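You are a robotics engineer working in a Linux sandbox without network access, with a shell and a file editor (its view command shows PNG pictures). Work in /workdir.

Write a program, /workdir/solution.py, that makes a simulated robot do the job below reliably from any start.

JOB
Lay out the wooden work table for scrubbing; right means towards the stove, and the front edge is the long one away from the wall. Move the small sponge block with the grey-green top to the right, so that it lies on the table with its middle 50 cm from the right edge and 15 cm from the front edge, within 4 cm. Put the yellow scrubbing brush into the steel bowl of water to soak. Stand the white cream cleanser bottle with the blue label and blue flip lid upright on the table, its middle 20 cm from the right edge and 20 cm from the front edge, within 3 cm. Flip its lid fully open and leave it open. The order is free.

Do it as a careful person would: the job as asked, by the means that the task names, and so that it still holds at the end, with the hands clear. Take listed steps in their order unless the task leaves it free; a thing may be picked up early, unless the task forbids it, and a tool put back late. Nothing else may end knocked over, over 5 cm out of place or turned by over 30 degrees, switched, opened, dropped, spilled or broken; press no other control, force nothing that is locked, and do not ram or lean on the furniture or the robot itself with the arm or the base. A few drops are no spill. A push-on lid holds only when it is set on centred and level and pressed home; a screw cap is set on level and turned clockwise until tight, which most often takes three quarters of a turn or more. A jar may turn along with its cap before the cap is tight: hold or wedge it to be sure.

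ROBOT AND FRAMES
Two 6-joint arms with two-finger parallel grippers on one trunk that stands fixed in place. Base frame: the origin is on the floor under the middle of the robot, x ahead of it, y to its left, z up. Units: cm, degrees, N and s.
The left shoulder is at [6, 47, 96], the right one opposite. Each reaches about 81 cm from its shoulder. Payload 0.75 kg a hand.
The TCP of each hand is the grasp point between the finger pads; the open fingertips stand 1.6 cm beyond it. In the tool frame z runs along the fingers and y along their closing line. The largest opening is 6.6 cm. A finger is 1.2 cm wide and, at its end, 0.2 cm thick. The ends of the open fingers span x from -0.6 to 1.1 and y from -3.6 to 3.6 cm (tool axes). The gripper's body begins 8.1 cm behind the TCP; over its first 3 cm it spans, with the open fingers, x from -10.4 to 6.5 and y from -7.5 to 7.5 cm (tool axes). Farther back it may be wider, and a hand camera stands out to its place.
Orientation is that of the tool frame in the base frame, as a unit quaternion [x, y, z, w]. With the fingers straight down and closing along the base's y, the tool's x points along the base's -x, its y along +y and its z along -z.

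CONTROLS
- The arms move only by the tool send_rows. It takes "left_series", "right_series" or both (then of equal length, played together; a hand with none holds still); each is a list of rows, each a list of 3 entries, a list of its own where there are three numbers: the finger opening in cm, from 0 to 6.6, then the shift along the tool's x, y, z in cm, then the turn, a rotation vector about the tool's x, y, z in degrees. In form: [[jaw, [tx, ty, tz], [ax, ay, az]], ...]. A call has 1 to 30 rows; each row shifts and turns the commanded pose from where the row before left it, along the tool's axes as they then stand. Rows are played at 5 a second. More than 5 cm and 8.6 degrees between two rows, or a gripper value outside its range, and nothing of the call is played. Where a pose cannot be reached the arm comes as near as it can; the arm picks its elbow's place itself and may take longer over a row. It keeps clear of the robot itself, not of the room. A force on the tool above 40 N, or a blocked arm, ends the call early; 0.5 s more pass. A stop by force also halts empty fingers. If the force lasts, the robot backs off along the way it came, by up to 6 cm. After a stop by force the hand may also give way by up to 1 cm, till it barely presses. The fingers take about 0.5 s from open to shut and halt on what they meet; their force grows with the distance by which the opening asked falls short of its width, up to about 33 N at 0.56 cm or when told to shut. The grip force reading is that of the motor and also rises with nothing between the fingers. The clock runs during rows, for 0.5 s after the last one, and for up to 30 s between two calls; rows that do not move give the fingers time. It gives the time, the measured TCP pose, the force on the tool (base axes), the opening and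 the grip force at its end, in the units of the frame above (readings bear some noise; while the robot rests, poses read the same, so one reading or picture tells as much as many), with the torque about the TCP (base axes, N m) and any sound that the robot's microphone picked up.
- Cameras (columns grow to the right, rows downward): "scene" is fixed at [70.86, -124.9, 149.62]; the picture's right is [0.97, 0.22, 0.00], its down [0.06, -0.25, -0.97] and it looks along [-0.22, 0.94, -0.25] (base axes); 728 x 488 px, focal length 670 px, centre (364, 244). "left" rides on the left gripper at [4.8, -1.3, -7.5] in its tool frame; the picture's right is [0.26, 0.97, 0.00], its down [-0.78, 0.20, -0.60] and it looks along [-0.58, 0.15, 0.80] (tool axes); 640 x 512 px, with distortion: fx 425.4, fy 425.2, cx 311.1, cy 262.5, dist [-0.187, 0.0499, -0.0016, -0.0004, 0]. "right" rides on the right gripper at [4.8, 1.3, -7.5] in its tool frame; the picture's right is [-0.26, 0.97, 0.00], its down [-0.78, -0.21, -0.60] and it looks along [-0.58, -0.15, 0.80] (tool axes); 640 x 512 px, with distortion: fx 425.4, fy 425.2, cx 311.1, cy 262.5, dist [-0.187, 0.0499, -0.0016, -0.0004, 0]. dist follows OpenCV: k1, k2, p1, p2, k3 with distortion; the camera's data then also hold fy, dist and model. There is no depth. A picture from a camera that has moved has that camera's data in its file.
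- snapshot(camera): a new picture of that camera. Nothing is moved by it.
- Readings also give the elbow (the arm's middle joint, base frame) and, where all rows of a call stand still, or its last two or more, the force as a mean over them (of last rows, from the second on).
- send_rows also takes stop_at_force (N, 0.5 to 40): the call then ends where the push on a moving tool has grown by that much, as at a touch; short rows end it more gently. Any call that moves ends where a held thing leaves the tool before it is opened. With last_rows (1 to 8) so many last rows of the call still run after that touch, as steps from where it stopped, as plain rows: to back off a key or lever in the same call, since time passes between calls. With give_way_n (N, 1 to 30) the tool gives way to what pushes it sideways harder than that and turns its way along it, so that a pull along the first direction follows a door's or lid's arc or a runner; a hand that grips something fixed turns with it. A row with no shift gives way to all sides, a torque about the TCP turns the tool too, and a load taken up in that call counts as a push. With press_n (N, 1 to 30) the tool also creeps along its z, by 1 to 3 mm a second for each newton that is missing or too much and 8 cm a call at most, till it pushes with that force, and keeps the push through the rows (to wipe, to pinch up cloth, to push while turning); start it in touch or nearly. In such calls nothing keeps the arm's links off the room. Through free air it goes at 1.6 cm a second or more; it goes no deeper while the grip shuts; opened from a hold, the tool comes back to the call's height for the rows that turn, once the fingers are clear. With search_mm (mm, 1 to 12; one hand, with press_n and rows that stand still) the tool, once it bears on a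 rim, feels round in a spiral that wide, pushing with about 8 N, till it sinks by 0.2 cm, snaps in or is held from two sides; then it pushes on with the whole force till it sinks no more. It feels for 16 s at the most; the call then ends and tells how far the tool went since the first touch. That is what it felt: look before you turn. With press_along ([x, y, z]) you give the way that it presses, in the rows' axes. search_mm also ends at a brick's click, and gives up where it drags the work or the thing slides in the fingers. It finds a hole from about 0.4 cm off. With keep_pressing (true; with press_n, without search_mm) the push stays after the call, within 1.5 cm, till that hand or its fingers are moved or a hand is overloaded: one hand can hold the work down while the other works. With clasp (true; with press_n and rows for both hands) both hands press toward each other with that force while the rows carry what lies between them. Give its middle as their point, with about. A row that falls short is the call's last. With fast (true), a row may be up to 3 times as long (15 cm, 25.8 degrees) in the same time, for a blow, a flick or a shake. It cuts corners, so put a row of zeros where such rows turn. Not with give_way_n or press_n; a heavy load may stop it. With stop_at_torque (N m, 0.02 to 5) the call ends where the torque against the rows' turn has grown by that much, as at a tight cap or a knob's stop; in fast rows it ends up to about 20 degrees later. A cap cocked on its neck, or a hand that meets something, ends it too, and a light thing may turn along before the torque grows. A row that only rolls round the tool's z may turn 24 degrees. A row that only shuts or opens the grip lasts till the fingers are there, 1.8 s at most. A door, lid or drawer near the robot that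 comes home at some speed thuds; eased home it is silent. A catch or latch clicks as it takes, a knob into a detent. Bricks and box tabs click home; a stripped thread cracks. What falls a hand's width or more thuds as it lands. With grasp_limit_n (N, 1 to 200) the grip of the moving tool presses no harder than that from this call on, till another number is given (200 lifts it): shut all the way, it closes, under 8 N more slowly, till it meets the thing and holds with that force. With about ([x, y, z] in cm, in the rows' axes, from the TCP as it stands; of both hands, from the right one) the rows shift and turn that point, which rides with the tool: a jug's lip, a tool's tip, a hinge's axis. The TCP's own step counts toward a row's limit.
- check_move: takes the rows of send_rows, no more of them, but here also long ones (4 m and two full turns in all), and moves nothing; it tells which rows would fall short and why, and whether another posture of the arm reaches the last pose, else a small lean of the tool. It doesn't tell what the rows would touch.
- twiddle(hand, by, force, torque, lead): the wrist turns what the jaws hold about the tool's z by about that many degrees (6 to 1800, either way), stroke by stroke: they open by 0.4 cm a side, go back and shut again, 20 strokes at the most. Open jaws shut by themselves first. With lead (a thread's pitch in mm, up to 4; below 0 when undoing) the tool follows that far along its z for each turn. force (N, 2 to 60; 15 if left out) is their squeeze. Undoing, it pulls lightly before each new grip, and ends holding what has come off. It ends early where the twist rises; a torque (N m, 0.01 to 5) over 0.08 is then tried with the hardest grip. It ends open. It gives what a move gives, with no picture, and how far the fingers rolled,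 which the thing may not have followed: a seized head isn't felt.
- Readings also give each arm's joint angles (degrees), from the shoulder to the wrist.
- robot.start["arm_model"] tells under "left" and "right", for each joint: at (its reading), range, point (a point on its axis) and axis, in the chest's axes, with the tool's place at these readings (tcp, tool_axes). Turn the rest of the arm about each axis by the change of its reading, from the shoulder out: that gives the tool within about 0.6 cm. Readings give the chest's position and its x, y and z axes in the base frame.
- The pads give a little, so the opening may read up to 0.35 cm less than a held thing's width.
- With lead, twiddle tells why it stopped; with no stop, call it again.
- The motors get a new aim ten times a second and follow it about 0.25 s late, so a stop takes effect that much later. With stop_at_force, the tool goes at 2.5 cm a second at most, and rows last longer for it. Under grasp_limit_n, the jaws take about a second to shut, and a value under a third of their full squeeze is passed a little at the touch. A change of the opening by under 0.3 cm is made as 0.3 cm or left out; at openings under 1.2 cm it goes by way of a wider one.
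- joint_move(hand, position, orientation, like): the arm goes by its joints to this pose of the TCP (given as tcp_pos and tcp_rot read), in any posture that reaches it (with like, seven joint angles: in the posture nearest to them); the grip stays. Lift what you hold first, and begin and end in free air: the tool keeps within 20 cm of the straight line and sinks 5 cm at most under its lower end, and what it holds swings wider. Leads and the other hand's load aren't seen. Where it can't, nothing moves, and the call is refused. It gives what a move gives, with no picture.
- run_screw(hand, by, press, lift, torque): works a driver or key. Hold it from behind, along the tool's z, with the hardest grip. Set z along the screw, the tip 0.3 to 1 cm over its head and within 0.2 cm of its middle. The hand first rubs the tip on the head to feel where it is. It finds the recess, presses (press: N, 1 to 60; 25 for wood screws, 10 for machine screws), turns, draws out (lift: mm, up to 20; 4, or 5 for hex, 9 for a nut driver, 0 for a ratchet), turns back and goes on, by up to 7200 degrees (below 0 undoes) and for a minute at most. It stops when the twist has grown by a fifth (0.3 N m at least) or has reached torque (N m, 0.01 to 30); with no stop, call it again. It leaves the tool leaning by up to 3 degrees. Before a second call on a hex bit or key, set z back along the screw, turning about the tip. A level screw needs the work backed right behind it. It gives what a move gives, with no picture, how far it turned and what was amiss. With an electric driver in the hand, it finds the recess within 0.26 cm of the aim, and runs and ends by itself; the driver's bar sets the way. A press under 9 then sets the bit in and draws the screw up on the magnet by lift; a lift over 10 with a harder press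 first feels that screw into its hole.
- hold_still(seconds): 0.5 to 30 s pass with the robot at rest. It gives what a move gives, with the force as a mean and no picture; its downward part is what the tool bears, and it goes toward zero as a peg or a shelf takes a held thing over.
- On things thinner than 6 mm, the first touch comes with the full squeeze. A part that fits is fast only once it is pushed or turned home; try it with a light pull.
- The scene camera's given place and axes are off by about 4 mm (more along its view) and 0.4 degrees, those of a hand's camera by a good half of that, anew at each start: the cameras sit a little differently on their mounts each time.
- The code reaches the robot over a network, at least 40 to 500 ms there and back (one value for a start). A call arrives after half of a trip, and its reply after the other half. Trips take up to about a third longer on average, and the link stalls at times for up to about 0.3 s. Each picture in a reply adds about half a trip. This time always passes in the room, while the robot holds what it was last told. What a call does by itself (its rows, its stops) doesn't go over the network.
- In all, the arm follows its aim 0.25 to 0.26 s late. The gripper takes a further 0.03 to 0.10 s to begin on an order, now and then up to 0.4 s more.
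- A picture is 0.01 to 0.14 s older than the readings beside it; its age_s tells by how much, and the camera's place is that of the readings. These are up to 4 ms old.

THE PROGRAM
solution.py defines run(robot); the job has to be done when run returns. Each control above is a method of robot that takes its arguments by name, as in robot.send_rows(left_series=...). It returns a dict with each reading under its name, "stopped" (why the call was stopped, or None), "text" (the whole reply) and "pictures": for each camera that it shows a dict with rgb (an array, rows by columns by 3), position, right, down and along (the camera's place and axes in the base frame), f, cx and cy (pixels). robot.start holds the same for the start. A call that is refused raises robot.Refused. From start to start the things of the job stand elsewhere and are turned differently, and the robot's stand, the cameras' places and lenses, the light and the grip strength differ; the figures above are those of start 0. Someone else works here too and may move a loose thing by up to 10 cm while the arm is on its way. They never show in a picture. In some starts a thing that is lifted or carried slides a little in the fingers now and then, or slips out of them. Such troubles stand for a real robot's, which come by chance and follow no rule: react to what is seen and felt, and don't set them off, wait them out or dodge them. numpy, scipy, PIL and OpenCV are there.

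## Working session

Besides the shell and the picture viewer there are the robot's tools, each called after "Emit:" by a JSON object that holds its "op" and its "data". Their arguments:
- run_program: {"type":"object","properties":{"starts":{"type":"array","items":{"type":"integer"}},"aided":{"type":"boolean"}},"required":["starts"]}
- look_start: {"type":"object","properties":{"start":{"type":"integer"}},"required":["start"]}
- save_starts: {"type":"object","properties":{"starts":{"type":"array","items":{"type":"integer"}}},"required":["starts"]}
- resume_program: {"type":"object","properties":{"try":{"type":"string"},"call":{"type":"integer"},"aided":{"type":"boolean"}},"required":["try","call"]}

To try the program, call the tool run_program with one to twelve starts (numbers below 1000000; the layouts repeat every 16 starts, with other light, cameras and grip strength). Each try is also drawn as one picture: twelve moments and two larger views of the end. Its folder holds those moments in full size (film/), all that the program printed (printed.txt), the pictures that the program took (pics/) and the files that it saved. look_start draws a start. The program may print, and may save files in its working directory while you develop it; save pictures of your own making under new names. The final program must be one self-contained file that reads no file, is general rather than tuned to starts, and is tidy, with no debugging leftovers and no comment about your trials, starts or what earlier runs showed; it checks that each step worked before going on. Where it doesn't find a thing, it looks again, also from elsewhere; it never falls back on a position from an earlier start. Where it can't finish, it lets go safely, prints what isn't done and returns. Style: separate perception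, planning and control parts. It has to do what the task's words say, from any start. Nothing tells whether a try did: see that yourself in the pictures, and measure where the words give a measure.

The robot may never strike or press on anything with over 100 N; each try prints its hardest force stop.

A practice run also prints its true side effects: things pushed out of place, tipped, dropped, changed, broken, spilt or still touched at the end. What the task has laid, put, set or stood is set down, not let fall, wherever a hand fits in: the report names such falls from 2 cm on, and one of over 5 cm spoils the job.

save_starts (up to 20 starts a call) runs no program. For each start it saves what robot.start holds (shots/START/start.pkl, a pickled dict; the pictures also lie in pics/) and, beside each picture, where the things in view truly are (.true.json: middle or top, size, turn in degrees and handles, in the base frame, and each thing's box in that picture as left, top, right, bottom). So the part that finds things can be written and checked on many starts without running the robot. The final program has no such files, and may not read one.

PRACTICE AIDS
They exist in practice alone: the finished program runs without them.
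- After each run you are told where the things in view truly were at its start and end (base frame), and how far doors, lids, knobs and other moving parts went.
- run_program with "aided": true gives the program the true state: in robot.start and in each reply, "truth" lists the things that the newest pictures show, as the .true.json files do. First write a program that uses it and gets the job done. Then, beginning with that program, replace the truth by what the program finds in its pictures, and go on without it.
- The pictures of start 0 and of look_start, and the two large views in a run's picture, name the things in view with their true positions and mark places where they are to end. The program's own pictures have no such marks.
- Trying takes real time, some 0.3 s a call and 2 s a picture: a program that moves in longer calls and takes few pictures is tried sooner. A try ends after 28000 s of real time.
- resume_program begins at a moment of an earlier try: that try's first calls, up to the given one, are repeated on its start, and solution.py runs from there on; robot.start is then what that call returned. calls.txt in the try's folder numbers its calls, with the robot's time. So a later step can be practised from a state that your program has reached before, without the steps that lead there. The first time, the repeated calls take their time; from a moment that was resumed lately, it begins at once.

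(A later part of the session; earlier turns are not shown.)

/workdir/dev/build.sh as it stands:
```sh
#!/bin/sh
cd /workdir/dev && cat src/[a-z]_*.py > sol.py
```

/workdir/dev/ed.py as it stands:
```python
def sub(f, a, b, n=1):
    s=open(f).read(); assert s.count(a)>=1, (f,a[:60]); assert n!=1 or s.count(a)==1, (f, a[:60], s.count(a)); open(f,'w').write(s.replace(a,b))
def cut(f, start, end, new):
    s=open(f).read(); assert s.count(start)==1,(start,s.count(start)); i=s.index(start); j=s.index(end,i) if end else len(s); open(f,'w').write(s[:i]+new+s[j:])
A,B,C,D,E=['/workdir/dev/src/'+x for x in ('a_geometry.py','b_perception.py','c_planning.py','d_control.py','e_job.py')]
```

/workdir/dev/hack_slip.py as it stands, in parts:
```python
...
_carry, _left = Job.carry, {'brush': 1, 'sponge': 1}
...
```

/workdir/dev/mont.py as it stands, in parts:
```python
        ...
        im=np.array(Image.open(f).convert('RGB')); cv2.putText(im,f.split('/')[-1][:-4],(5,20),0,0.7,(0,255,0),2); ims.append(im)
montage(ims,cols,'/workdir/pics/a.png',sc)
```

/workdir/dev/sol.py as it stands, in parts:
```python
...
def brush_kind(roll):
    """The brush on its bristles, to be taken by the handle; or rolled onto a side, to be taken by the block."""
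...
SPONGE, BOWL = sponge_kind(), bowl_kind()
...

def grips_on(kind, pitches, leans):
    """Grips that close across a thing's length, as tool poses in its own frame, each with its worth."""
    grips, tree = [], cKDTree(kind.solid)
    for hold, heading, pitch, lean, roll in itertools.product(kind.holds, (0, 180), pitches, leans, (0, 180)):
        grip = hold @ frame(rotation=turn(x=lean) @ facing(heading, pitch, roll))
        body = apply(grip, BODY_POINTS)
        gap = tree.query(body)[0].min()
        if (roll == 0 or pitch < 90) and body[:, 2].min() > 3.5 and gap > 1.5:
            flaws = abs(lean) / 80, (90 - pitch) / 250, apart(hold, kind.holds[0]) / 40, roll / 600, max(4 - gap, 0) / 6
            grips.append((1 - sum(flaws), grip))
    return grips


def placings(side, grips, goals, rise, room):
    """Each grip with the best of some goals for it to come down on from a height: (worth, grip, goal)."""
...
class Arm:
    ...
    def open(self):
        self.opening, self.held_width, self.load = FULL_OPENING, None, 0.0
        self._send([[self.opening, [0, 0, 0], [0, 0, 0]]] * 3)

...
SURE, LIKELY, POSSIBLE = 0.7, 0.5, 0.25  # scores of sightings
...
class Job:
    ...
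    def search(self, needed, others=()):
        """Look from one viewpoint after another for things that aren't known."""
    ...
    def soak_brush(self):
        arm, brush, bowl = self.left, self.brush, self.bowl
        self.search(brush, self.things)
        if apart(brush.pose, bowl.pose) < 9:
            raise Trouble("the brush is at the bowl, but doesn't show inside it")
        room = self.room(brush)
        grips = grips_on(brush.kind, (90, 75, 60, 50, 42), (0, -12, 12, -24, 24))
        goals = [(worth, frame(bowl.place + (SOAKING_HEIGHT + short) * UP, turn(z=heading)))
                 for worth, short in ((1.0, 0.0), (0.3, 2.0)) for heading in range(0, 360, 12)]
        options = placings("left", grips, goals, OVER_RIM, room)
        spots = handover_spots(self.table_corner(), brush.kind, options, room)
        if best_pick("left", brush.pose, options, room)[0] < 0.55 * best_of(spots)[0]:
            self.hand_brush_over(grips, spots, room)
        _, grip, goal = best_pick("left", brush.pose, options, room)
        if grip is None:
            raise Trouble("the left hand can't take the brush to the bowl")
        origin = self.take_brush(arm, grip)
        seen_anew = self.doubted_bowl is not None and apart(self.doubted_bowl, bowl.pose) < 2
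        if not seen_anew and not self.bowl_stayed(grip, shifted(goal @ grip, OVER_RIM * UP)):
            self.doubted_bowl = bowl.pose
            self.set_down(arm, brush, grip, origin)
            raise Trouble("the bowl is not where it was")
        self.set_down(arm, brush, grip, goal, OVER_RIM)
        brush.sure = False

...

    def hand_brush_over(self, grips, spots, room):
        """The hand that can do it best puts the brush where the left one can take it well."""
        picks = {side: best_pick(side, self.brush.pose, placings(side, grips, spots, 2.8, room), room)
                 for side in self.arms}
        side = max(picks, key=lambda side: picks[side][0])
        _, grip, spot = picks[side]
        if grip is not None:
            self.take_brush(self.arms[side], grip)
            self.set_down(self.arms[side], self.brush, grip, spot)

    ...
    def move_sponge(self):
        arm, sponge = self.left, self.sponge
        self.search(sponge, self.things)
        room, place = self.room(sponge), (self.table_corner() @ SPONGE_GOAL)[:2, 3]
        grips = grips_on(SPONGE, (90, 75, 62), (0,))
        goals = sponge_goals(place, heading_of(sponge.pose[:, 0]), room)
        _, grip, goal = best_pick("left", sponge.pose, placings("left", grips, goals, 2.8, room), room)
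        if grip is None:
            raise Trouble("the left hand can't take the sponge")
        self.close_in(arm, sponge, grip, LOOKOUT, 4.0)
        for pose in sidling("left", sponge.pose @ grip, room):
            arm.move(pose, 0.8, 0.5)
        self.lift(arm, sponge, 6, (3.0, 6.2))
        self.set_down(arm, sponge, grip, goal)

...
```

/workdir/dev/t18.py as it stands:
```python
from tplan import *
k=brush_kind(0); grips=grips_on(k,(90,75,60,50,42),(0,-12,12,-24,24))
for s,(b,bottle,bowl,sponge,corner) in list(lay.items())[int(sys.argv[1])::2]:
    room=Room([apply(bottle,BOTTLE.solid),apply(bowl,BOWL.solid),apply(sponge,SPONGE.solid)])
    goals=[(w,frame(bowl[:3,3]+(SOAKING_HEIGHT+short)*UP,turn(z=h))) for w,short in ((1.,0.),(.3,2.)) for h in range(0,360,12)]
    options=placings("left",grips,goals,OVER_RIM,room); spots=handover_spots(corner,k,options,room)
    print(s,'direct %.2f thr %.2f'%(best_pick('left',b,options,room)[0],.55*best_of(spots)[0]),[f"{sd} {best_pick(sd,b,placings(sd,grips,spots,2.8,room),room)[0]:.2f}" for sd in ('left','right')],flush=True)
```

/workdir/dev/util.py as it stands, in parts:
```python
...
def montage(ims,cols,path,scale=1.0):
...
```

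View /workdir/runs/027_start6/film.png

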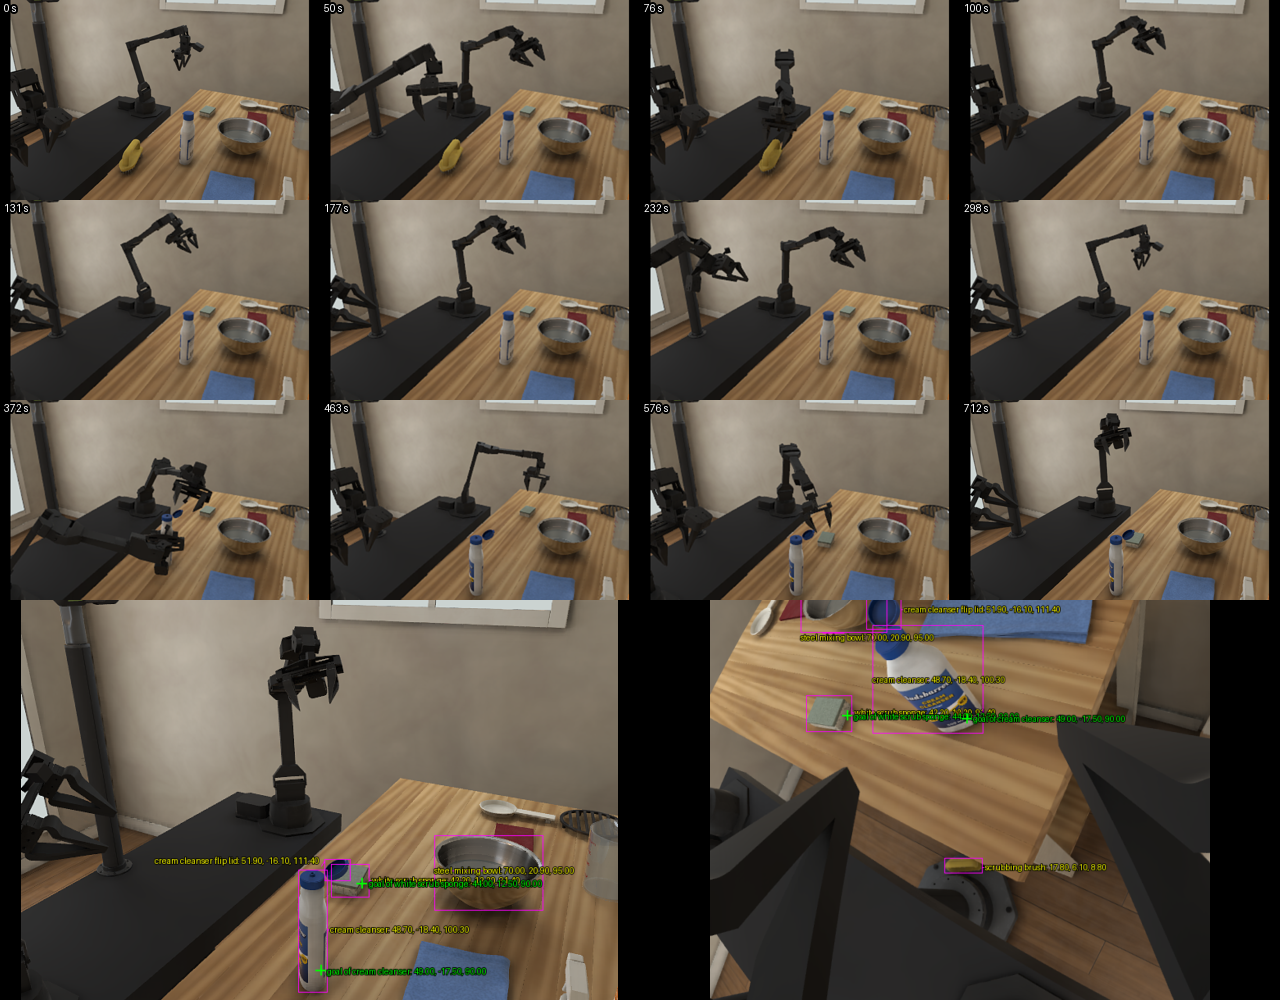

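```bash
cd /workdir/dev; ./build.sh; cp sol.py ../solution.py; mkdir -p old/src_027; cp src/* old/src_027/; cd ..; python3 -c "import ast; ast.parse(open('solution.py').read())"; grep -n "open(\|truth\|imwrite\|print(" solution.py | grep -v "def open\|\.open()\|lid_is_open"; grep -n "#" solution.py | grep -v "# ==\|# --" | cut -c1-150; md5sum solution.py
```

```text
1380:                print(f"{thing.kind.name}: {trouble}")
1398:    print("Not done: " + "; ".join(undone) if undone else "The table is laid out.")
18:# Geometry and shapes
129:GRIPPER_PARTS = [box((-3, 3.5), (-7.5, 7.5), (-11.1, -7.5)),  # the rail of the fingers
130:                 box((3, 6.5), (-3, 3), (-11, -7)),  # the hand camera
131:                 box((-12, -3), (-2.8, 2.8), (-15, -9)),  # the bracket opposite
132:                 box((-3, 3), (-3, 3), (-22, -11))]  # the wrist
139:    layers: dict  # colour -> the convex parts that show it; the first colour is searched for
140:    covers: tuple = ()  # parts of other colours that may stand in front of those
141:    spot: tuple = ()  # height and radius of the patch of that first colour
142:    headings: range = range(1)  # headings to begin a fit from
143:    solid: np.ndarray = None  # surface points, to keep clear of
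144:    holds: tuple = ()  # frames in which fingers from above can close along y, the best first
182:# The bottle's x runs from the lid's thumb tab to its hinge.
185:NECK = np.r_[oval(17.0, 2.2, 3.0), oval(19.2, 2.1, 2.1)]  # a little oversize
205:# Perception
208:SEARCH_AREA = ((15.0, 90.0), (-55.0, 75.0))  # the x and y that the hands can work in
269:        warmth = np.exp(red + light) - 0.5 * np.exp(cool + light)  # the floor is wood too, but duller
387:    score: float  # 0 to 1: how well the shape, at this pose, explains the picture
388:    skew: np.ndarray  # the view's skew, as refined by the fit
391:RESTING = (8.0, 8.0, 0.5, 0.3, 0.3, 60.0)  # how far a thing may be from a guess: x, y, z, and turns about them
563:# Planning
568:# Inside the joints' true ranges, and away from the stretched elbow and the stretched wrist.
607:AMPLE = 4.5  # more clearance than this is no gain
662:# From a grip to where the hand's camera has the thing well in view.
769:# Under the full bottle's weight the shoulder's friction is too great for drawing the arm in.
770:# So the elbow alone lifts the bottle, and the arm's base and its wrist carry it.
806:# The way of one finger's upper edge through the flip, as (towards the hinge, above the table): it leans on the
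807:# collar, rises under the tab till it is clear of the spout, and wipes the lid over against its stop.
821:# Control
835:        self.load = 0.0  # the weight that the hand bears, in N
836:        self.held_width = None  # None while the hand is empty
837:        self.grip_height = None  # where it took hold
838:        self.skew = np.eye(3)  # how the hand was last seen to be turned from its reading
841:        self.astray = True  # the commanded pose is known only roughly
971:# The job
974:# Goals in the frame of the table's front right corner: from the front edge, from the right edge.
976:OVERVIEW = frame([6.2, 3.8, 43.7], facing(36, 41, 169))  # in that frame: shows the corner and the bottle's goal
977:GRAIN_HEADING = 87.9  # of the table top's grain, in that frame
978:FLIP_SPOT = np.array([44.0, -3.0, TABLE_HEIGHT])  # where both hands reach the bottle with ease
980:SOAKING_HEIGHT, OVER_RIM = 3.3, 10.0  # where the brush rests in the bowl, and how far above that it clears the rim
981:SURE, LIKELY, POSSIBLE = 0.7, 0.5, 0.25  # scores of sightings
993:        self.side = side  # the hand that looks for it first
994:        self.kinds, self.kind = kinds, kinds[0]  # the ways in which it may be found, and the one in which it was
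995:        self.pose = None  # where it was last seen or put; None while it is in a hand
996:        self.sure = False  # whether it can be taken to be there still
997:        self.done = False  # whether a look has shown it as the job wants it
1026:        self.doubted_bowl = None  # where the bowl was thought to be when a look past the brush didn't bear that out
1028:        self.bottle_miss = None  # from its goal to where it stands, if that has just been measured
1313:                rise[1:, 0] += 0.3  # should it have missed the tab, the next stroke leans in harder
1316:                rise[:2, 1] += 0.3  # should it have caught under the collar, the next one begins higher
1319:            self.right.open()  # lets the bottle right itself
cc766a24b20cac46fd7d61c21fce2fc5  solution.py
```

Emit:
{"op": "run_program", "data": {"starts": [1000,1001,1002,1003,1004,1005,1006,1007,1008,1009,1010,1011]}}

```text
start 1000: the program ran to its end; ended at 380 s after 150 calls; force stops 0; side effects: none; picture: runs/028_start1000/film.png
truly, at the start (base frame, cm): white scrub sponge middle [41.0, 48.5, 91.4]; scrubbing brush middle [37.2, -15.1, 94.2], turned -116.0 degrees; steel mixing bowl middle [56.6, 19.8, 95.0], turned 67.0 degrees; cream cleanser middle [48.6, -0.2, 100.3], turned -90.0 degrees; cream cleanser flip lid middle [48.6, -0.2, 111.0], turned to -0.0 degrees (shut 0.0, open 150.0)
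truly, at the end (base frame, cm): white scrub sponge middle [39.1, 14.3, 91.4]; scrubbing brush middle [56.5, 19.5, 97.6], turned -20.0 degrees; steel mixing bowl middle [56.6, 19.8, 95.0], turned 67.0 degrees; cream cleanser middle [43.4, -17.3, 100.3], turned -50.0 degrees; cream cleanser flip lid middle [46.4, -14.7, 111.4], turned to 150.0 degrees (shut 0.0, open 150.0)
truly, parts that move: cream cleanser flip lid turns from 0 (shut) to 150 (open) degrees: -0 at the start, -0 to 150 on the way, 150 at the end; cooktop spray trigger turns from 0 (shut) to 24 (open) degrees: -0 at the start, -0 to -0 on the way, -0 at the end; right table drawer slides from 0 (shut) to 360 (open) mm: 0 at the start, 0 to 0 on the way, 0 at the end
The table is laid out.

start 1001: the program ran to its end; ended at 333 s after 153 calls; force stops 0; side effects: none; picture: runs/028_start1001/film.png
truly, at the start (base frame, cm): white scrub sponge middle [41.0, 48.5, 91.4]; work table top [61.0, 23.5, 90.0], turned -90.0 degrees; scrubbing brush middle [31.1, -24.3, 94.2], turned 5.0 degrees; steel mixing bowl middle [62.2, 27.7, 95.0], turned 3.0 degrees; cream cleanser middle [46.8, -1.4, 100.3], turned -90.0 degrees; cream cleanser flip lid middle [46.8, -1.4, 111.0], turned to -0.0 degrees (shut 0.0, open 150.0)
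truly, at the end (base frame, cm): white scrub sponge middle [39.3, 12.7, 91.4]; work table top [61.0, 23.5, 90.0], turned -90.0 degrees; scrubbing brush middle [62.1, 27.8, 97.6], turned -23.0 degrees; steel mixing bowl middle [62.2, 27.7, 95.0], turned 3.0 degrees; cream cleanser middle [44.5, -19.3, 100.3], turned -59.0 degrees; cream cleanser flip lid middle [47.9, -17.3, 111.4], turned to 150.0 degrees (shut 0.0, open 150.0)
truly, parts that move: cream cleanser flip lid turns from 0 (shut) to 150 (open) degrees: -0 at the start, -0 to 150 on the way, 150 at the end; right table drawer slides from 0 (shut) to 360 (open) mm: 0 at the start, 0 to 0 on the way, 0 at the end; cooktop spray trigger turns from 0 (shut) to 24 (open) degrees: -0 at the start, -0 to -0 on the way, -0 at the end
The table is laid out.

start 1002: the program ran to its end; ended at 360 s after 163 calls; force stops 0; side effects: none; picture: runs/028_start1002/film.png
truly, at the start (base frame, cm): white scrub sponge middle [46.0, 43.5, 91.4]; scrubbing brush middle [34.6, -14.1, 94.2], turned -120.0 degrees; steel mixing bowl middle [68.4, 19.0, 95.0], turned -111.0 degrees; cream cleanser middle [56.0, -3.9, 100.3], turned -90.0 degrees; cream cleanser flip lid middle [56.0, -3.9, 111.0], turned to -0.0 degrees (shut 0.0, open 150.0)
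truly, at the end (base frame, cm): white scrub sponge middle [43.8, 7.7, 91.4]; scrubbing brush middle [68.3, 18.8, 97.6], turned -10.0 degrees; steel mixing bowl middle [68.4, 19.0, 95.0], turned -111.0 degrees; cream cleanser middle [48.9, -23.6, 100.3], turned -54.0 degrees; cream cleanser flip lid middle [52.1, -21.3, 111.4], turned to 150.0 degrees (shut 0.0, open 150.0)
truly, parts that move: cream cleanser flip lid turns from 0 (shut) to 150 (open) degrees: -0 at the start, -0 to 150 on the way, 150 at the end; right table drawer slides from 0 (shut) to 360 (open) mm: 0 at the start, 0 to 0 on the way, 0 at the end; kitchen cleaner spray bottle trigger turns from 0 (shut) to 20 (open) degrees: -0 at the start, -0 to -0 on the way, -0 at the end; cooktop spray trigger turns from 0 (shut) to 24 (open) degrees: -0 at the start, -0 to -0 on the way, -0 at the end
The table is laid out.

start 1003: the program ran to its end; ended at 297 s after 136 calls; force stops 0; side effects: none; picture: runs/028_start1003/film.png
truly, at the start (base frame, cm): white scrub sponge middle [41.0, 48.5, 91.4]; work table top [61.0, 23.5, 90.0], turned -90.0 degrees; scrubbing brush middle [33.6, -3.6, 94.2], turned -169.0 degrees; steel mixing bowl middle [52.0, 19.4, 95.0], turned -69.0 degrees; cream cleanser middle [49.1, -0.2, 100.3], turned -90.0 degrees; cream cleanser flip lid middle [49.1, -0.2, 111.0], turned to -0.0 degrees (shut 0.0, open 150.0)
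truly, at the end (base frame, cm): white scrub sponge middle [37.5, 10.8, 91.4]; work table top [61.0, 23.5, 90.0], turned -90.0 degrees; scrubbing brush middle [50.9, 20.1, 95.2], turned 168.0 degrees; steel mixing bowl middle [51.3, 19.4, 95.0], turned -73.0 degrees; cream cleanser middle [44.9, -18.9, 100.3], turned -54.0 degrees; cream cleanser flip lid middle [48.1, -16.6, 111.4], turned to 150.0 degrees (shut 0.0, open 150.0)
truly, parts that move: cream cleanser flip lid turns from 0 (shut) to 150 (open) degrees: -0 at the start, -0 to 150 on the way, 150 at the end; cooktop spray trigger turns from 0 (shut) to 24 (open) degrees: -0 at the start, -0 to -0 on the way, -0 at the end; right table drawer slides from 0 (shut) to 360 (open) mm: 0 at the start, 0 to 0 on the way, 0 at the end
The table is laid out.

start 1004: the program ran to its end; ended at 391 s after 180 calls; force stops 0; side effects: none; picture: runs/028_start1004/film.png
truly, at the start (base frame, cm): white scrub sponge middle [46.0, 43.5, 91.4]; work table top [66.0, 18.5, 90.0], turned -90.0 degrees; scrubbing brush middle [53.7, -16.3, 94.2], turned 179.0 degrees; steel mixing bowl middle [61.3, 15.6, 95.0], turned 107.0 degrees; cream cleanser middle [55.8, -5.3, 100.3], turned -90.0 degrees; cream cleanser flip lid middle [55.8, -5.3, 111.0], turned to -0.0 degrees (shut 0.0, open 150.0)
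truly, at the end (base frame, cm): white scrub sponge middle [44.0, 7.5, 91.4]; work table top [66.0, 18.5, 90.0], turned -90.0 degrees; scrubbing brush middle [61.8, 15.6, 97.7], turned -22.0 degrees; steel mixing bowl middle [61.8, 15.5, 95.0], turned 106.0 degrees; cream cleanser middle [49.9, -23.2, 100.3], turned -65.0 degrees; cream cleanser flip lid middle [53.5, -21.5, 111.4], turned to 150.0 degrees (shut 0.0, open 150.0)
truly, parts that move: cream cleanser flip lid turns from 0 (shut) to 150 (open) degrees: -0 at the start, -0 to 150 on the way, 150 at the end; cooktop spray trigger turns from 0 (shut) to 24 (open) degrees: -0 at the start, -0 to -0 on the way, -0 at the end; right table drawer slides from 0 (shut) to 360 (open) mm: 0 at the start, 0 to 0 on the way, 0 at the end; kitchen cleaner spray bottle trigger turns from 0 (shut) to 20 (open) degrees: -0 at the start, -0 to -0 on the way, -0 at the end
The table is laid out.

start 1005: the program ran to its end; ended at 330 s after 159 calls; force stops 0; side effects: none; picture: runs/028_start1005/film.png
truly, at the start (base frame, cm): white scrub sponge middle [41.0, 48.5, 91.4]; scrubbing brush middle [38.7, -14.8, 94.2], turned 36.0 degrees; steel mixing bowl middle [64.8, 23.1, 95.0], turned 128.0 degrees; cream cleanser middle [53.6, -0.1, 100.3], turned -90.0 degrees; cream cleanser flip lid middle [53.6, -0.1, 111.0], turned to -0.0 degrees (shut 0.0, open 150.0); left table drawer middle [48.2, 50.5, 76.7], slid to 0.0 (shut 0.0, open 36.0)
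truly, at the end (base frame, cm): white scrub sponge middle [40.1, 13.1, 91.4]; scrubbing brush middle [64.9, 23.1, 97.7], turned -23.0 degrees; steel mixing bowl middle [64.8, 23.1, 95.0], turned 128.0 degrees; cream cleanser middle [44.0, -19.0, 100.3], turned -40.0 degrees; cream cleanser flip lid middle [46.5, -16.0, 111.4], turned to 150.0 degrees (shut 0.0, open 150.0); left table drawer middle [48.2, 50.5, 76.7], slid to 0.0 (shut 0.0, open 36.0)
truly, parts that move: cream cleanser flip lid turns from 0 (shut) to 150 (open) degrees: -0 at the start, -0 to 150 on the way, 150 at the end; left table drawer slides from 0 (shut) to 360 (open) mm: 0 at the start, 0 to 0 on the way, 0 at the end; cooktop spray trigger turns from 0 (shut) to 24 (open) degrees: -0 at the start, -0 to -0 on the way, -0 at the end; right table drawer slides from 0 (shut) to 360 (open) mm: 0 at the start, 0 to 0 on the way, 0 at the end; kitchen cleaner spray bottle trigger turns from 0 (shut) to 20 (open) degrees: -0 at the start, -0 to -0 on the way, -0 at the end
The table is laid out.

start 1006: the program ran to its end; ended at 400 s after 153 calls; force stops 0; side effects: none; picture: runs/028_start1006/film.png
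truly, at the start (base frame, cm): white scrub sponge middle [41.0, 48.5, 91.4]; work table top [61.0, 23.5, 90.0], turned -90.0 degrees; scrubbing brush middle [35.5, -2.7, 94.2], turned -27.0 degrees; steel mixing bowl middle [53.2, 21.6, 95.0], turned 149.0 degrees; cream cleanser middle [53.9, -0.9, 100.3], turned -90.0 degrees; cream cleanser flip lid middle [53.9, -0.9, 111.0], turned to -0.0 degrees (shut 0.0, open 150.0)
truly, at the end (base frame, cm): white scrub sponge middle [39.0, 12.0, 91.4]; work table top [61.0, 23.5, 90.0], turned -90.0 degrees; scrubbing brush middle [53.1, 21.9, 97.6], turned 3.0 degrees; steel mixing bowl middle [53.2, 21.6, 95.0], turned 148.0 degrees; cream cleanser middle [43.4, -18.0, 100.3], turned -40.0 degrees; cream cleanser flip lid middle [46.0, -15.0, 111.4], turned to 150.0 degrees (shut 0.0, open 150.0)
truly, parts that move: cream cleanser flip lid turns from 0 (shut) to 150 (open) degrees: -0 at the start, -0 to 150 on the way, 150 at the end; right table drawer slides from 0 (shut) to 360 (open) mm: 0 at the start, 0 to 0 on the way, 0 at the end; cooktop spray trigger turns from 0 (shut) to 24 (open) degrees: -0 at the start, -0 to -0 on the way, -0 at the end
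brush: the brush has moved
The table is laid out.

start 1007: the program ran to its end; ended at 326 s after 163 calls; force stops 0; side effects: none; picture: runs/028_start1007/film.png
truly, at the start (base frame, cm): white scrub sponge middle [41.0, 43.5, 91.4]; work table top [61.0, 18.5, 90.0], turned -90.0 degrees; scrubbing brush middle [49.6, -19.5, 94.2], turned 59.0 degrees; steel mixing bowl middle [66.0, 21.0, 95.0], turned 77.0 degrees; cream cleanser middle [51.7, -3.2, 100.3], turned -90.0 degrees; cream cleanser flip lid middle [51.7, -3.2, 111.0], turned to -0.0 degrees (shut 0.0, open 150.0); scouring pad middle [67.0, 48.5, 90.5]
truly, at the end (base frame, cm): white scrub sponge middle [39.6, 7.2, 91.4]; work table top [61.0, 18.5, 90.0], turned -90.0 degrees; scrubbing brush middle [65.7, 20.8, 97.6], turned -22.0 degrees; steel mixing bowl middle [66.0, 21.0, 95.0], turned 77.0 degrees; cream cleanser middle [44.4, -23.7, 100.3], turned -48.0 degrees; cream cleanser flip lid middle [47.3, -21.1, 111.4], turned to 150.0 degrees (shut 0.0, open 150.0)
truly, parts that move: cream cleanser flip lid turns from 0 (shut) to 150 (open) degrees: -0 at the start, -0 to 150 on the way, 150 at the end; cooktop spray trigger turns from 0 (shut) to 24 (open) degrees: -0 at the start, -0 to -0 on the way, -0 at the end; right table drawer slides from 0 (shut) to 360 (open) mm: 0 at the start, 0 to 0 on the way, 0 at the end
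The table is laid out.

start 1008: the program ran to its end; ended at 387 s after 159 calls; force stops 0; side effects: none; picture: runs/028_start1008/film.png
truly, at the start (base frame, cm): white scrub sponge middle [41.0, 48.5, 91.4]; scrubbing brush middle [33.3, -7.9, 94.2], turned -24.0 degrees; steel mixing bowl middle [68.0, 26.4, 95.0], turned 91.0 degrees; cream cleanser middle [53.6, -1.7, 100.3], turned -90.0 degrees; cream cleanser flip lid middle [53.6, -1.7, 111.0], turned to -0.0 degrees (shut 0.0, open 150.0)
truly, at the end (base frame, cm): white scrub sponge middle [39.3, 12.0, 91.4]; scrubbing brush middle [68.3, 26.3, 97.6], turned -22.0 degrees; steel mixing bowl middle [68.0, 26.4, 95.0], turned 91.0 degrees; cream cleanser middle [43.9, -16.7, 100.3], turned -43.0 degrees; cream cleanser flip lid middle [46.6, -13.8, 111.4], turned to 150.0 degrees (shut 0.0, open 150.0)
truly, parts that move: cream cleanser flip lid turns from 0 (shut) to 150 (open) degrees: -0 at the start, -0 to 150 on the way, 150 at the end; cooktop spray trigger turns from 0 (shut) to 24 (open) degrees: -0 at the start, -0 to -0 on the way, -0 at the end; right table drawer slides from 0 (shut) to 360 (open) mm: 0 at the start, 0 to 0 on the way, 0 at the end; kitchen cleaner spray bottle trigger turns from 0 (shut) to 20 (open) degrees: -0 at the start, -0 to -0 on the way, -0 at the end
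The table is laid out.

start 1009: the program ran to its end; ended at 369 s after 180 calls; force stops 0; side effects: none; picture: runs/028_start1009/film.png
truly, at the start (base frame, cm): white scrub sponge middle [41.0, 48.5, 91.4]; scrubbing brush middle [32.4, -22.7, 94.2], turned 17.0 degrees; steel mixing bowl middle [59.8, 29.4, 95.0], turned 11.0 degrees; cream cleanser middle [50.1, 0.7, 100.3], turned -90.0 degrees; cream cleanser flip lid middle [50.1, 0.7, 111.0], turned to -0.0 degrees (shut 0.0, open 150.0)
truly, at the end (base frame, cm): white scrub sponge middle [38.5, 11.7, 91.4]; scrubbing brush middle [59.8, 29.5, 97.7], turned 157.0 degrees; steel mixing bowl middle [59.8, 29.4, 95.0], turned 11.0 degrees; cream cleanser middle [44.3, -16.9, 100.3], turned -36.0 degrees; cream cleanser flip lid middle [46.6, -13.7, 111.4], turned to 150.0 degrees (shut 0.0, open 150.0)
truly, parts that move: cream cleanser flip lid turns from 0 (shut) to 150 (open) degrees: -0 at the start, -0 to 150 on the way, 150 at the end; cooktop spray trigger turns from 0 (shut) to 24 (open) degrees: -0 at the start, -0 to -0 on the way, -0 at the end; right table drawer slides from 0 (shut) to 360 (open) mm: 0 at the start, 0 to 0 on the way, 0 at the end; kitchen cleaner spray bottle trigger turns from 0 (shut) to 20 (open) degrees: -0 at the start, -0 to -0 on the way, -0 at the end
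The table is laid out.

start 1010: the program ran to its end; ended at 314 s after 137 calls; force stops 0; side effects: none; picture: runs/028_start1010/film.png
truly, at the start (base frame, cm): white scrub sponge middle [41.0, 48.5, 91.4]; scrubbing brush middle [30.7, -13.0, 94.2], turned 72.0 degrees; steel mixing bowl middle [58.9, 21.7, 95.0], turned -155.0 degrees; cream cleanser middle [47.3, 0.1, 100.3], turned -90.0 degrees; cream cleanser flip lid middle [47.3, 0.1, 111.0], turned to -0.0 degrees (shut 0.0, open 150.0); left table drawer middle [48.2, 50.5, 76.7], slid to 0.0 (shut 0.0, open 36.0)
truly, at the end (base frame, cm): white scrub sponge middle [40.0, 12.0, 91.4]; scrubbing brush middle [58.7, 22.8, 95.2], turned 126.0 degrees; steel mixing bowl middle [58.7, 22.1, 95.0], turned -153.0 degrees; cream cleanser middle [44.1, -19.2, 100.3], turned -57.0 degrees; cream cleanser flip lid middle [47.4, -17.0, 111.4], turned to 150.0 degrees (shut 0.0, open 150.0); left table drawer middle [48.2, 50.5, 76.7], slid to 0.0 (shut 0.0, open 36.0)
truly, parts that move: cream cleanser flip lid turns from 0 (shut) to 150 (open) degrees: -0 at the start, -0 to 150 on the way, 150 at the end; left table drawer slides from 0 (shut) to 360 (open) mm: 0 at the start, 0 to 0 on the way, 0 at the end; cooktop spray trigger turns from 0 (shut) to 24 (open) degrees: -0 at the start, -0 to -0 on the way, -0 at the end; right table drawer slides from 0 (shut) to 360 (open) mm: 0 at the start, 0 to 0 on the way, 0 at the end; kitchen cleaner spray bottle trigger turns from 0 (shut) to 20 (open) degrees: -0 at the start, -0 to -0 on the way, -0 at the end
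The table is laid out.

start 1011: the program ran to its end; ended at 382 s after 183 calls; force stops 0; side effects: none; picture: runs/028_start1011/film.png
truly, at the start (base frame, cm): white scrub sponge middle [46.0, 43.5, 91.4]; scrubbing brush middle [49.1, -20.4, 94.2], turned -113.0 degrees; steel mixing bowl middle [69.8, 19.8, 95.0], turned 66.0 degrees; cream cleanser middle [51.4, -5.6, 100.3], turned -90.0 degrees; cream cleanser flip lid middle [51.4, -5.6, 111.0], turned to -0.0 degrees (shut 0.0, open 150.0)
truly, at the end (base frame, cm): white scrub sponge middle [45.5, 5.9, 91.4]; scrubbing brush middle [69.9, 19.9, 97.6], turned -12.0 degrees; steel mixing bowl middle [69.8, 19.8, 95.0], turned 66.0 degrees; cream cleanser middle [48.8, -21.5, 100.3], turned -65.0 degrees; cream cleanser flip lid middle [52.4, -19.8, 111.4], turned to 150.0 degrees (shut 0.0, open 150.0)
truly, parts that move: cream cleanser flip lid turns from 0 (shut) to 150 (open) degrees: -0 at the start, -0 to 150 on the way, 150 at the end; cooktop spray trigger turns from 0 (shut) to 24 (open) degrees: -0 at the start, -0 to -0 on the way, -0 at the end; kitchen cleaner spray bottle trigger turns from 0 (shut) to 20 (open) degrees: -0 at the start, -0 to -0 on the way, -0 at the end
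The table is laid out.
```

```bash
cd /workdir/dev; ls ../runs/028_start1003/film | tail -4; python3 - <<'E'
import glob
from util import *
ims=[]
for r in sorted(glob.glob('../runs/028_*')):
    im=np.array(Image.open(sorted(glob.glob(r+'/film/*.png'))[11]).convert('RGB'))
    im=np.ascontiguousarray(im[150:488,270:670]); cv2.putText(im,r[-4:],(5,20),0,0.7,(0,120,0),2); ims.append(im)
montage(ims,4,'/workdir/pics/a.png',1.0)
ims=[]
for s in (1003,1010,1008):
    fs=sorted(glob.glob(f'../runs/028_start{s}/pics/*_left.png'))
    im=np.array(Image.open(fs[-2]).convert('RGB')); cv2.putText(im,str(s),(5,20),0,0.7,(0,255,0),2); ims.append(im)
montage(ims,3,'/workdir/pics/b.png',0.75)
E
```

```text
08_191s.png
09_228s.png
10_256s.png
11_297s.png
```

View /workdir/pics/a.png

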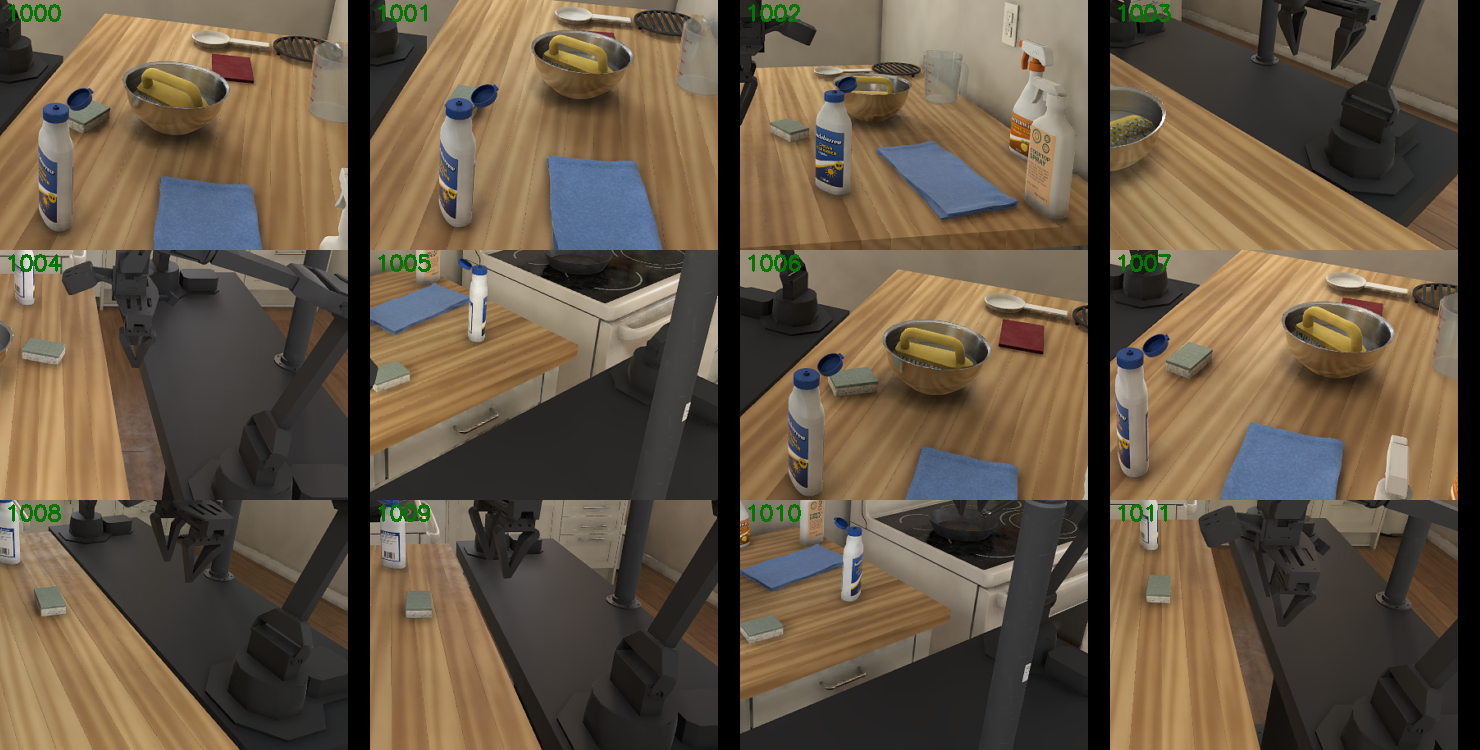

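View /workdir/pics/b.png

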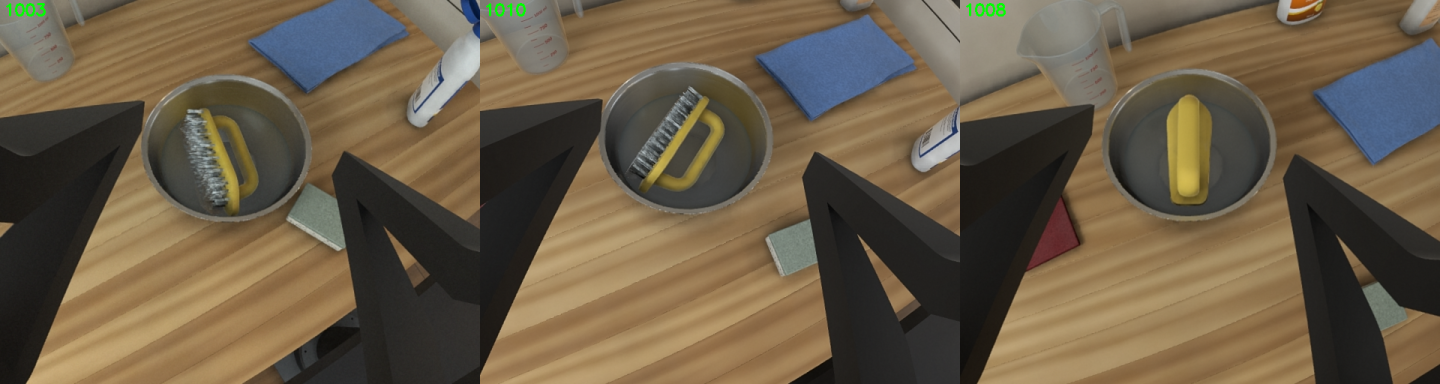

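```bash
cd /workdir/runs; python3 - <<'E'
import glob,re,numpy as np
for f in sorted(glob.glob('019*/log.txt')+glob.glob('02[2347]*/log.txt')):
    L=open(f).read().split('\n')
    idx=[i for i,l in enumerate(L) if 'brush_in True' in l]
    if not idx: continue
    i=idx[0]; pre=L[:i]
    pick=[l for l in pre if 'best_pick left' in l and '->' in l][-1]
    m=re.search(r'left (\S+) at .*-> at \[(.*?)\] head (\S+) pitch (\S+) x \[(.*?)\]',pick)
    h,p=np.radians(float(m[3])),np.radians(float(m[4])); z=np.array([np.cos(h)*np.cos(p),np.sin(h)*np.cos(p),-np.sin(p)]); x=np.array(m[5].split(),float); y=np.cross(z,x)
    g=lambda key:[l for l in pre if key in l][-1]
    vec=lambda l:np.array(re.search(r'\[([-\d. ]+)\]',l[6:])[1].split(),float)
    lo=vec(g('left lower')); op=vec(g('left open')); goal=np.array(m[2].split(),float); cl=g('left close')
    tb=[l for l in pre if 'bowl' in l and 'true' in l]; c=lambda l:np.array(eval(re.search(r'true (\[.*?\])',l)[1]))
    print(f[:-8].ljust(12),'w',m[1],'pitch',m[4],'lean %3.0f'%np.degrees(np.arcsin(y[2])),'width',cl.split()[-1],'lower-goal',(lo-goal).round(1),'bowl moved',(c(tb[-1])-c(tb[0]))[:2].round(1))
E
```

```text
019_start17  w 0.81 pitch 60 lean   1 width 2.53 lower-goal [0.2 0.1 0.2] bowl moved [0.2 0. ]
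019_start21  w 0.81 pitch 60 lean   0 width 2.3 lower-goal [1.  0.  0.6] bowl moved [0. 0.]
019_start22  w 0.19 pitch 42 lean   1 width 2.3 lower-goal [0.1 0.4 0. ] bowl moved [ 0.1 -0.1]
019_start27  w 0.60 pitch 58 lean -12 width 2.31 lower-goal [ 0.6  0.2 -0.1] bowl moved [-0.8  0.1]
019_start28  w 0.47 pitch 50 lean   2 width 2.39 lower-goal [0.7 0.  0.4] bowl moved [0.1 0. ]
019_start30  w 0.71 pitch 60 lean   0 width 2.31 lower-goal [-0.1 -0.4 -0.8] bowl moved [0. 0.]
019_start35  w 0.30 pitch 42 lean   2 width 2.36 lower-goal [ 0.4 -0.1  0.4] bowl moved [0. 0.]
019_start42  w 0.34 pitch 42 lean   2 width 2.58 lower-goal [0.4 0.1 0.4] bowl moved [ 0.  -0.1]
022_start48  w 0.42 pitch 50 lean   2 width 2.37 lower-goal [0.1 0.3 0.6] bowl moved [ 0.2 -0.1]
022_start49  w 0.82 pitch 50 lean   2 width 2.34 lower-goal [0.4 0.  0.1] bowl moved [-0.3  0. ]
022_start50  w 0.51 pitch 49 lean  14 width 2.31 lower-goal [ 0.3 -1.   1.3] bowl moved [0.  0.1]
022_start51  w 0.31 pitch 42 lean   2 width 2.54 lower-goal [0.2 0.  0.7] bowl moved [0.  0.1]
022_start52  w 0.48 pitch 50 lean  -0 width 2.54 lower-goal [0.6 0.  0.9] bowl moved [0. 0.]
022_start53  w 0.88 pitch 60 lean   0 width 2.4 lower-goal [ 1.  -0.1  0.5] bowl moved [0. 0.]
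022_start54  w 0.20 pitch 50 lean  -0 width 2.4 lower-goal [ 0.1 -0.1  1.3] bowl moved [-0.2  0.1]
022_start55  w 0.81 pitch 60 lean   0 width 2.39 lower-goal [ 1.  -0.1  0.7] bowl moved [0. 0.]
022_start56  w 0.75 pitch 60 lean   1 width 2.38 lower-goal [ 0.3 -0.2  0.2] bowl moved [0. 0.]
022_start57  w 0.71 pitch 60 lean   1 width 2.31 lower-goal [ 0.8 -0.5  0.7] bowl moved [0. 0.]
022_start58  w 0.34 pitch 42 lean  -1 width 2.31 lower-goal [ 0.5 -0.1  0.4] bowl moved [0. 0.]
022_start59  w 0.63 pitch 58 lean -12 width 2.25 lower-goal [ 0.4  0.1 -0.5] bowl moved [-0.2 -0.1]
023_start60  w 0.48 pitch 50 lean   2 width 2.24 lower-goal [ 0.4 -0.4  0.2] bowl moved [0. 0.]
023_start61  w 0.46 pitch 50 lean  -0 width 2.38 lower-goal [-0.1 -0.4 -0.3] bowl moved [0. 0.]
023_start62  w 0.86 pitch 60 lean   1 width 2.2 lower-goal [ 0.3 -0.2 -0.6] bowl moved [0. 0.]
023_start63  w 0.45 pitch 50 lean  -0 width 2.53 lower-goal [0.2 0.4 0. ] bowl moved [0.1 0. ]
023_start64  w 0.42 pitch 50 lean  -0 width 2.37 lower-goal [ 0.3 -0.3  0.1] bowl moved [0. 0.]
023_start65  w 0.82 pitch 50 lean  -0 width 2.26 lower-goal [ 0.5  0.1 -0.2] bowl moved [0.  0.1]
023_start66  w 0.50 pitch 49 lean  14 width 2.4 lower-goal [ 0.3 -0.8  0.6] bowl moved [-0.7  0.7]
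023_start67  w 0.31 pitch 42 lean   2 width 2.52 lower-goal [ 0.3 -0.4  0.5] bowl moved [0. 0.]
023_start68  w 0.45 pitch 50 lean  -0 width 2.36 lower-goal [ 0.3 -0.4  0.1] bowl moved [0. 0.]
023_start69  w 0.88 pitch 60 lean  -1 width 2.58 lower-goal [0.2 0.3 0.8] bowl moved [ 0.4 -0.4]
023_start70  w 0.19 pitch 42 lean   1 width 2.21 lower-goal [ 0.   0.1 -0.2] bowl moved [ 0.3 -0.1]
023_start71  w 0.81 pitch 60 lean   0 width 2.26 lower-goal [0.6 0.4 0.7] bowl moved [0. 0.]
024_start0   w 0.35 pitch 50 lean  -0 width 2.39 lower-goal [ 0.2 -0.1  0.1] bowl moved [0. 0.]
024_start12  w 0.43 pitch 50 lean   2 width 2.52 lower-goal [-0.3  0.  -0.1] bowl moved [ 0.2 -0.2]
024_start2   w 0.74 pitch 50 lean  -0 width 2.18 lower-goal [ 0.7 -0.1  0. ] bowl moved [-0.1  0.1]
024_start3   w 0.22 pitch 42 lean   2 width 2.52 lower-goal [ 0.6 -0.3  0.3] bowl moved [0. 0.]
024_start9   w 0.63 pitch 60 lean   1 width 2.24 lower-goal [ 0.4  0.  -0.2] bowl moved [0. 0.]
027_start11  w 0.88 pitch 60 lean  -0 width 2.46 lower-goal [0.3 0.1 0.3] bowl moved [0. 0.]
027_start12  w 0.44 pitch 50 lean  -0 width 2.38 lower-goal [0.2 0.1 0. ] bowl moved [0. 0.]
027_start14  w 0.74 pitch 68 lean  17 width 3.55 lower-goal [ 0.   0.5 -1.1] bowl moved [ 0.  -0.1]
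027_start5   w 0.84 pitch 68 lean  17 width 3.55 lower-goal [ 0.3 -0.3 -0.6] bowl moved [0.  0.1]
027_start8   w 0.73 pitch 60 lean   1 width 2.25 lower-goal [ 0.3 -0.1  0.1] bowl moved [0. 0.]
```

```bash
cd /workdir/dev; python3 - <<'E'
from ed import *
sub(E,'''        grips = grips_on(brush.kind, (90, 75, 60, 50, 42), (0, -12, 12, -24, 24))
''','''        grips = grips_on(brush.kind, BRUSH_PITCHES)  # a leaning grip would cant it, and it would roll over in the bowl
''')
sub(E,"self.hand_brush_over(grips, spots, room)","self.hand_brush_over(spots, room)")
sub(E,'''    def hand_brush_over(self, grips, spots, room):
        """The hand that can do it best puts the brush where the left one can take it well."""
''','''    def hand_brush_over(self, spots, room):
        """The hand that can do it best puts the brush where the left one can take it well."""
        grips = grips_on(self.brush.kind, BRUSH_PITCHES, (0, -12, 12, -24, 24))
''')
sub(E,"grips_on(SPONGE, (90, 75, 62), (0,))","grips_on(SPONGE, SPONGE_PITCHES)")
sub(E,'''SURE, LIKELY''','''BRUSH_PITCHES, SPONGE_PITCHES = (90, 75, 60, 50, 42), (90, 75, 62)  # how steeply the fingers may point down
SURE, LIKELY''')
sub(C,"def grips_on(kind, pitches, leans):","def grips_on(kind, pitches, leans=(0,)):")
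sub('t17.py','options=placings("left",grips,','options=placings("left",grips_on(k,BRUSH_PITCHES),')
sub('t18.py','options=placings("left",grips,','options=placings("left",grips_on(k,BRUSH_PITCHES),')
sub('t18.py','k=brush_kind(0)','k=brush_kind(int(sys.argv[2]))')
E
./build.sh; awk 'length>120 {print FILENAME":"FNR": "length}' src/*.py; for k in 0 106; do (python3 t18.py 0 $k > /tmp/o0 2>&1 & python3 t18.py 1 $k > /tmp/o1 2>&1; wait); cat /tmp/o0 /tmp/o1; echo; done
```

```text
0 direct 0.41 thr 0.23 ['left 0.33', 'right 0.35']
2 direct 0.15 thr 0.41 ['left 0.43', 'right 0.74']
4 direct 0.00 thr 0.25 ['left 0.00', 'right 0.40']
6 direct 0.18 thr 0.16 ['left 0.25', 'right 0.28']
8 direct 0.00 thr 0.42 ['left 0.00', 'right 0.77']
10 direct 0.00 thr 0.18 ['left 0.14', 'right 0.31']
12 direct 0.00 thr 0.27 ['left 0.00', 'right 0.40']
14 direct 0.88 thr 0.48 ['left 0.77', 'right 0.62']
1 direct 0.00 thr 0.44 ['left 0.00', 'right 0.79']
3 direct 0.00 thr 0.15 ['left 0.00', 'right 0.20']
5 direct 0.00 thr 0.48 ['left 0.00', 'right 0.80']
7 direct 0.00 thr 0.48 ['left 0.00', 'right 0.81']
9 direct 0.00 thr 0.39 ['left 0.00', 'right 0.72']
11 direct 0.35 thr 0.48 ['left 0.51', 'right 0.79']
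13 direct 0.00 thr 0.26 ['left 0.00', 'right 0.47']
15 direct 0.00 thr 0.23 ['left 0.00', 'right 0.39']

0 direct 0.08 thr 0.04 ['left 0.06', 'right 0.08']
2 direct 0.00 thr 0.25 ['left 0.20', 'right 0.45']
4 direct 0.00 thr 0.08 ['left 0.00', 'right 0.10']
6 direct 0.00 thr 0.01 ['left 0.01', 'right 0.01']
8 direct 0.00 thr 0.29 ['left 0.20', 'right 0.52']
10 direct 0.01 thr 0.02 ['left 0.02', 'right 0.04']
12 direct 0.00 thr 0.09 ['left 0.00', 'right 0.14']
14 direct 0.59 thr 0.43 ['left 0.64', 'right 0.68']
1 direct 0.00 thr 0.32 ['left 0.00', 'right 0.58']
3 direct 0.00 thr 0.01 ['left 0.00', 'right 0.01']
5 direct 0.00 thr 0.46 ['left 0.00', 'right 0.67']
7 direct 0.00 thr 0.42 ['left 0.00', 'right 0.72']
9 direct 0.00 thr 0.21 ['left 0.00', 'right 0.39']
11 direct 0.61 thr 0.41 ['left 0.59', 'right 0.65']
13 direct 0.00 thr 0.09 ['left 0.00', 'right 0.15']
15 direct 0.00 thr 0.05 ['left 0.00', 'right 0.08']
```

```bash
cd /workdir/dev; (timeout 560 python3 t17.py 0 "(0,-12,12,-24,24)" 1 > /tmp/p0 2>&1 & timeout 560 python3 t17.py 1 "(0,-12,12,-24,24)" 1 > /tmp/p1 2>&1; wait); cat /tmp/p0 /tmp/p1 | grep -v "^[0-9]* [0-9]*s $"
```

```text
    D NONE w0.00 [47.6 12.8] h124 gap 2.4 bowl 15 bottle 13
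[(('D', 'NONE'), 1), (('D', 'direct'), 37), (('D', 'over left'), 21), (('D', 'over right'), 5), (('H', 'direct'), 57), (('H', 'over right'), 7), (('S', 'direct'), 22), (('S', 'over right'), 42)]
    D NONE w0.00 [40.8  9.2] h-48 gap 1.0 bowl 15 bottle 12
[(('D', 'NONE'), 1), (('D', 'direct'), 45), (('D', 'over left'), 14), (('D', 'over right'), 4), (('H', 'direct'), 58), (('H', 'over left'), 2), (('H', 'over right'), 4), (('S', 'direct'), 4), (('S', 'over right'), 60)]
```

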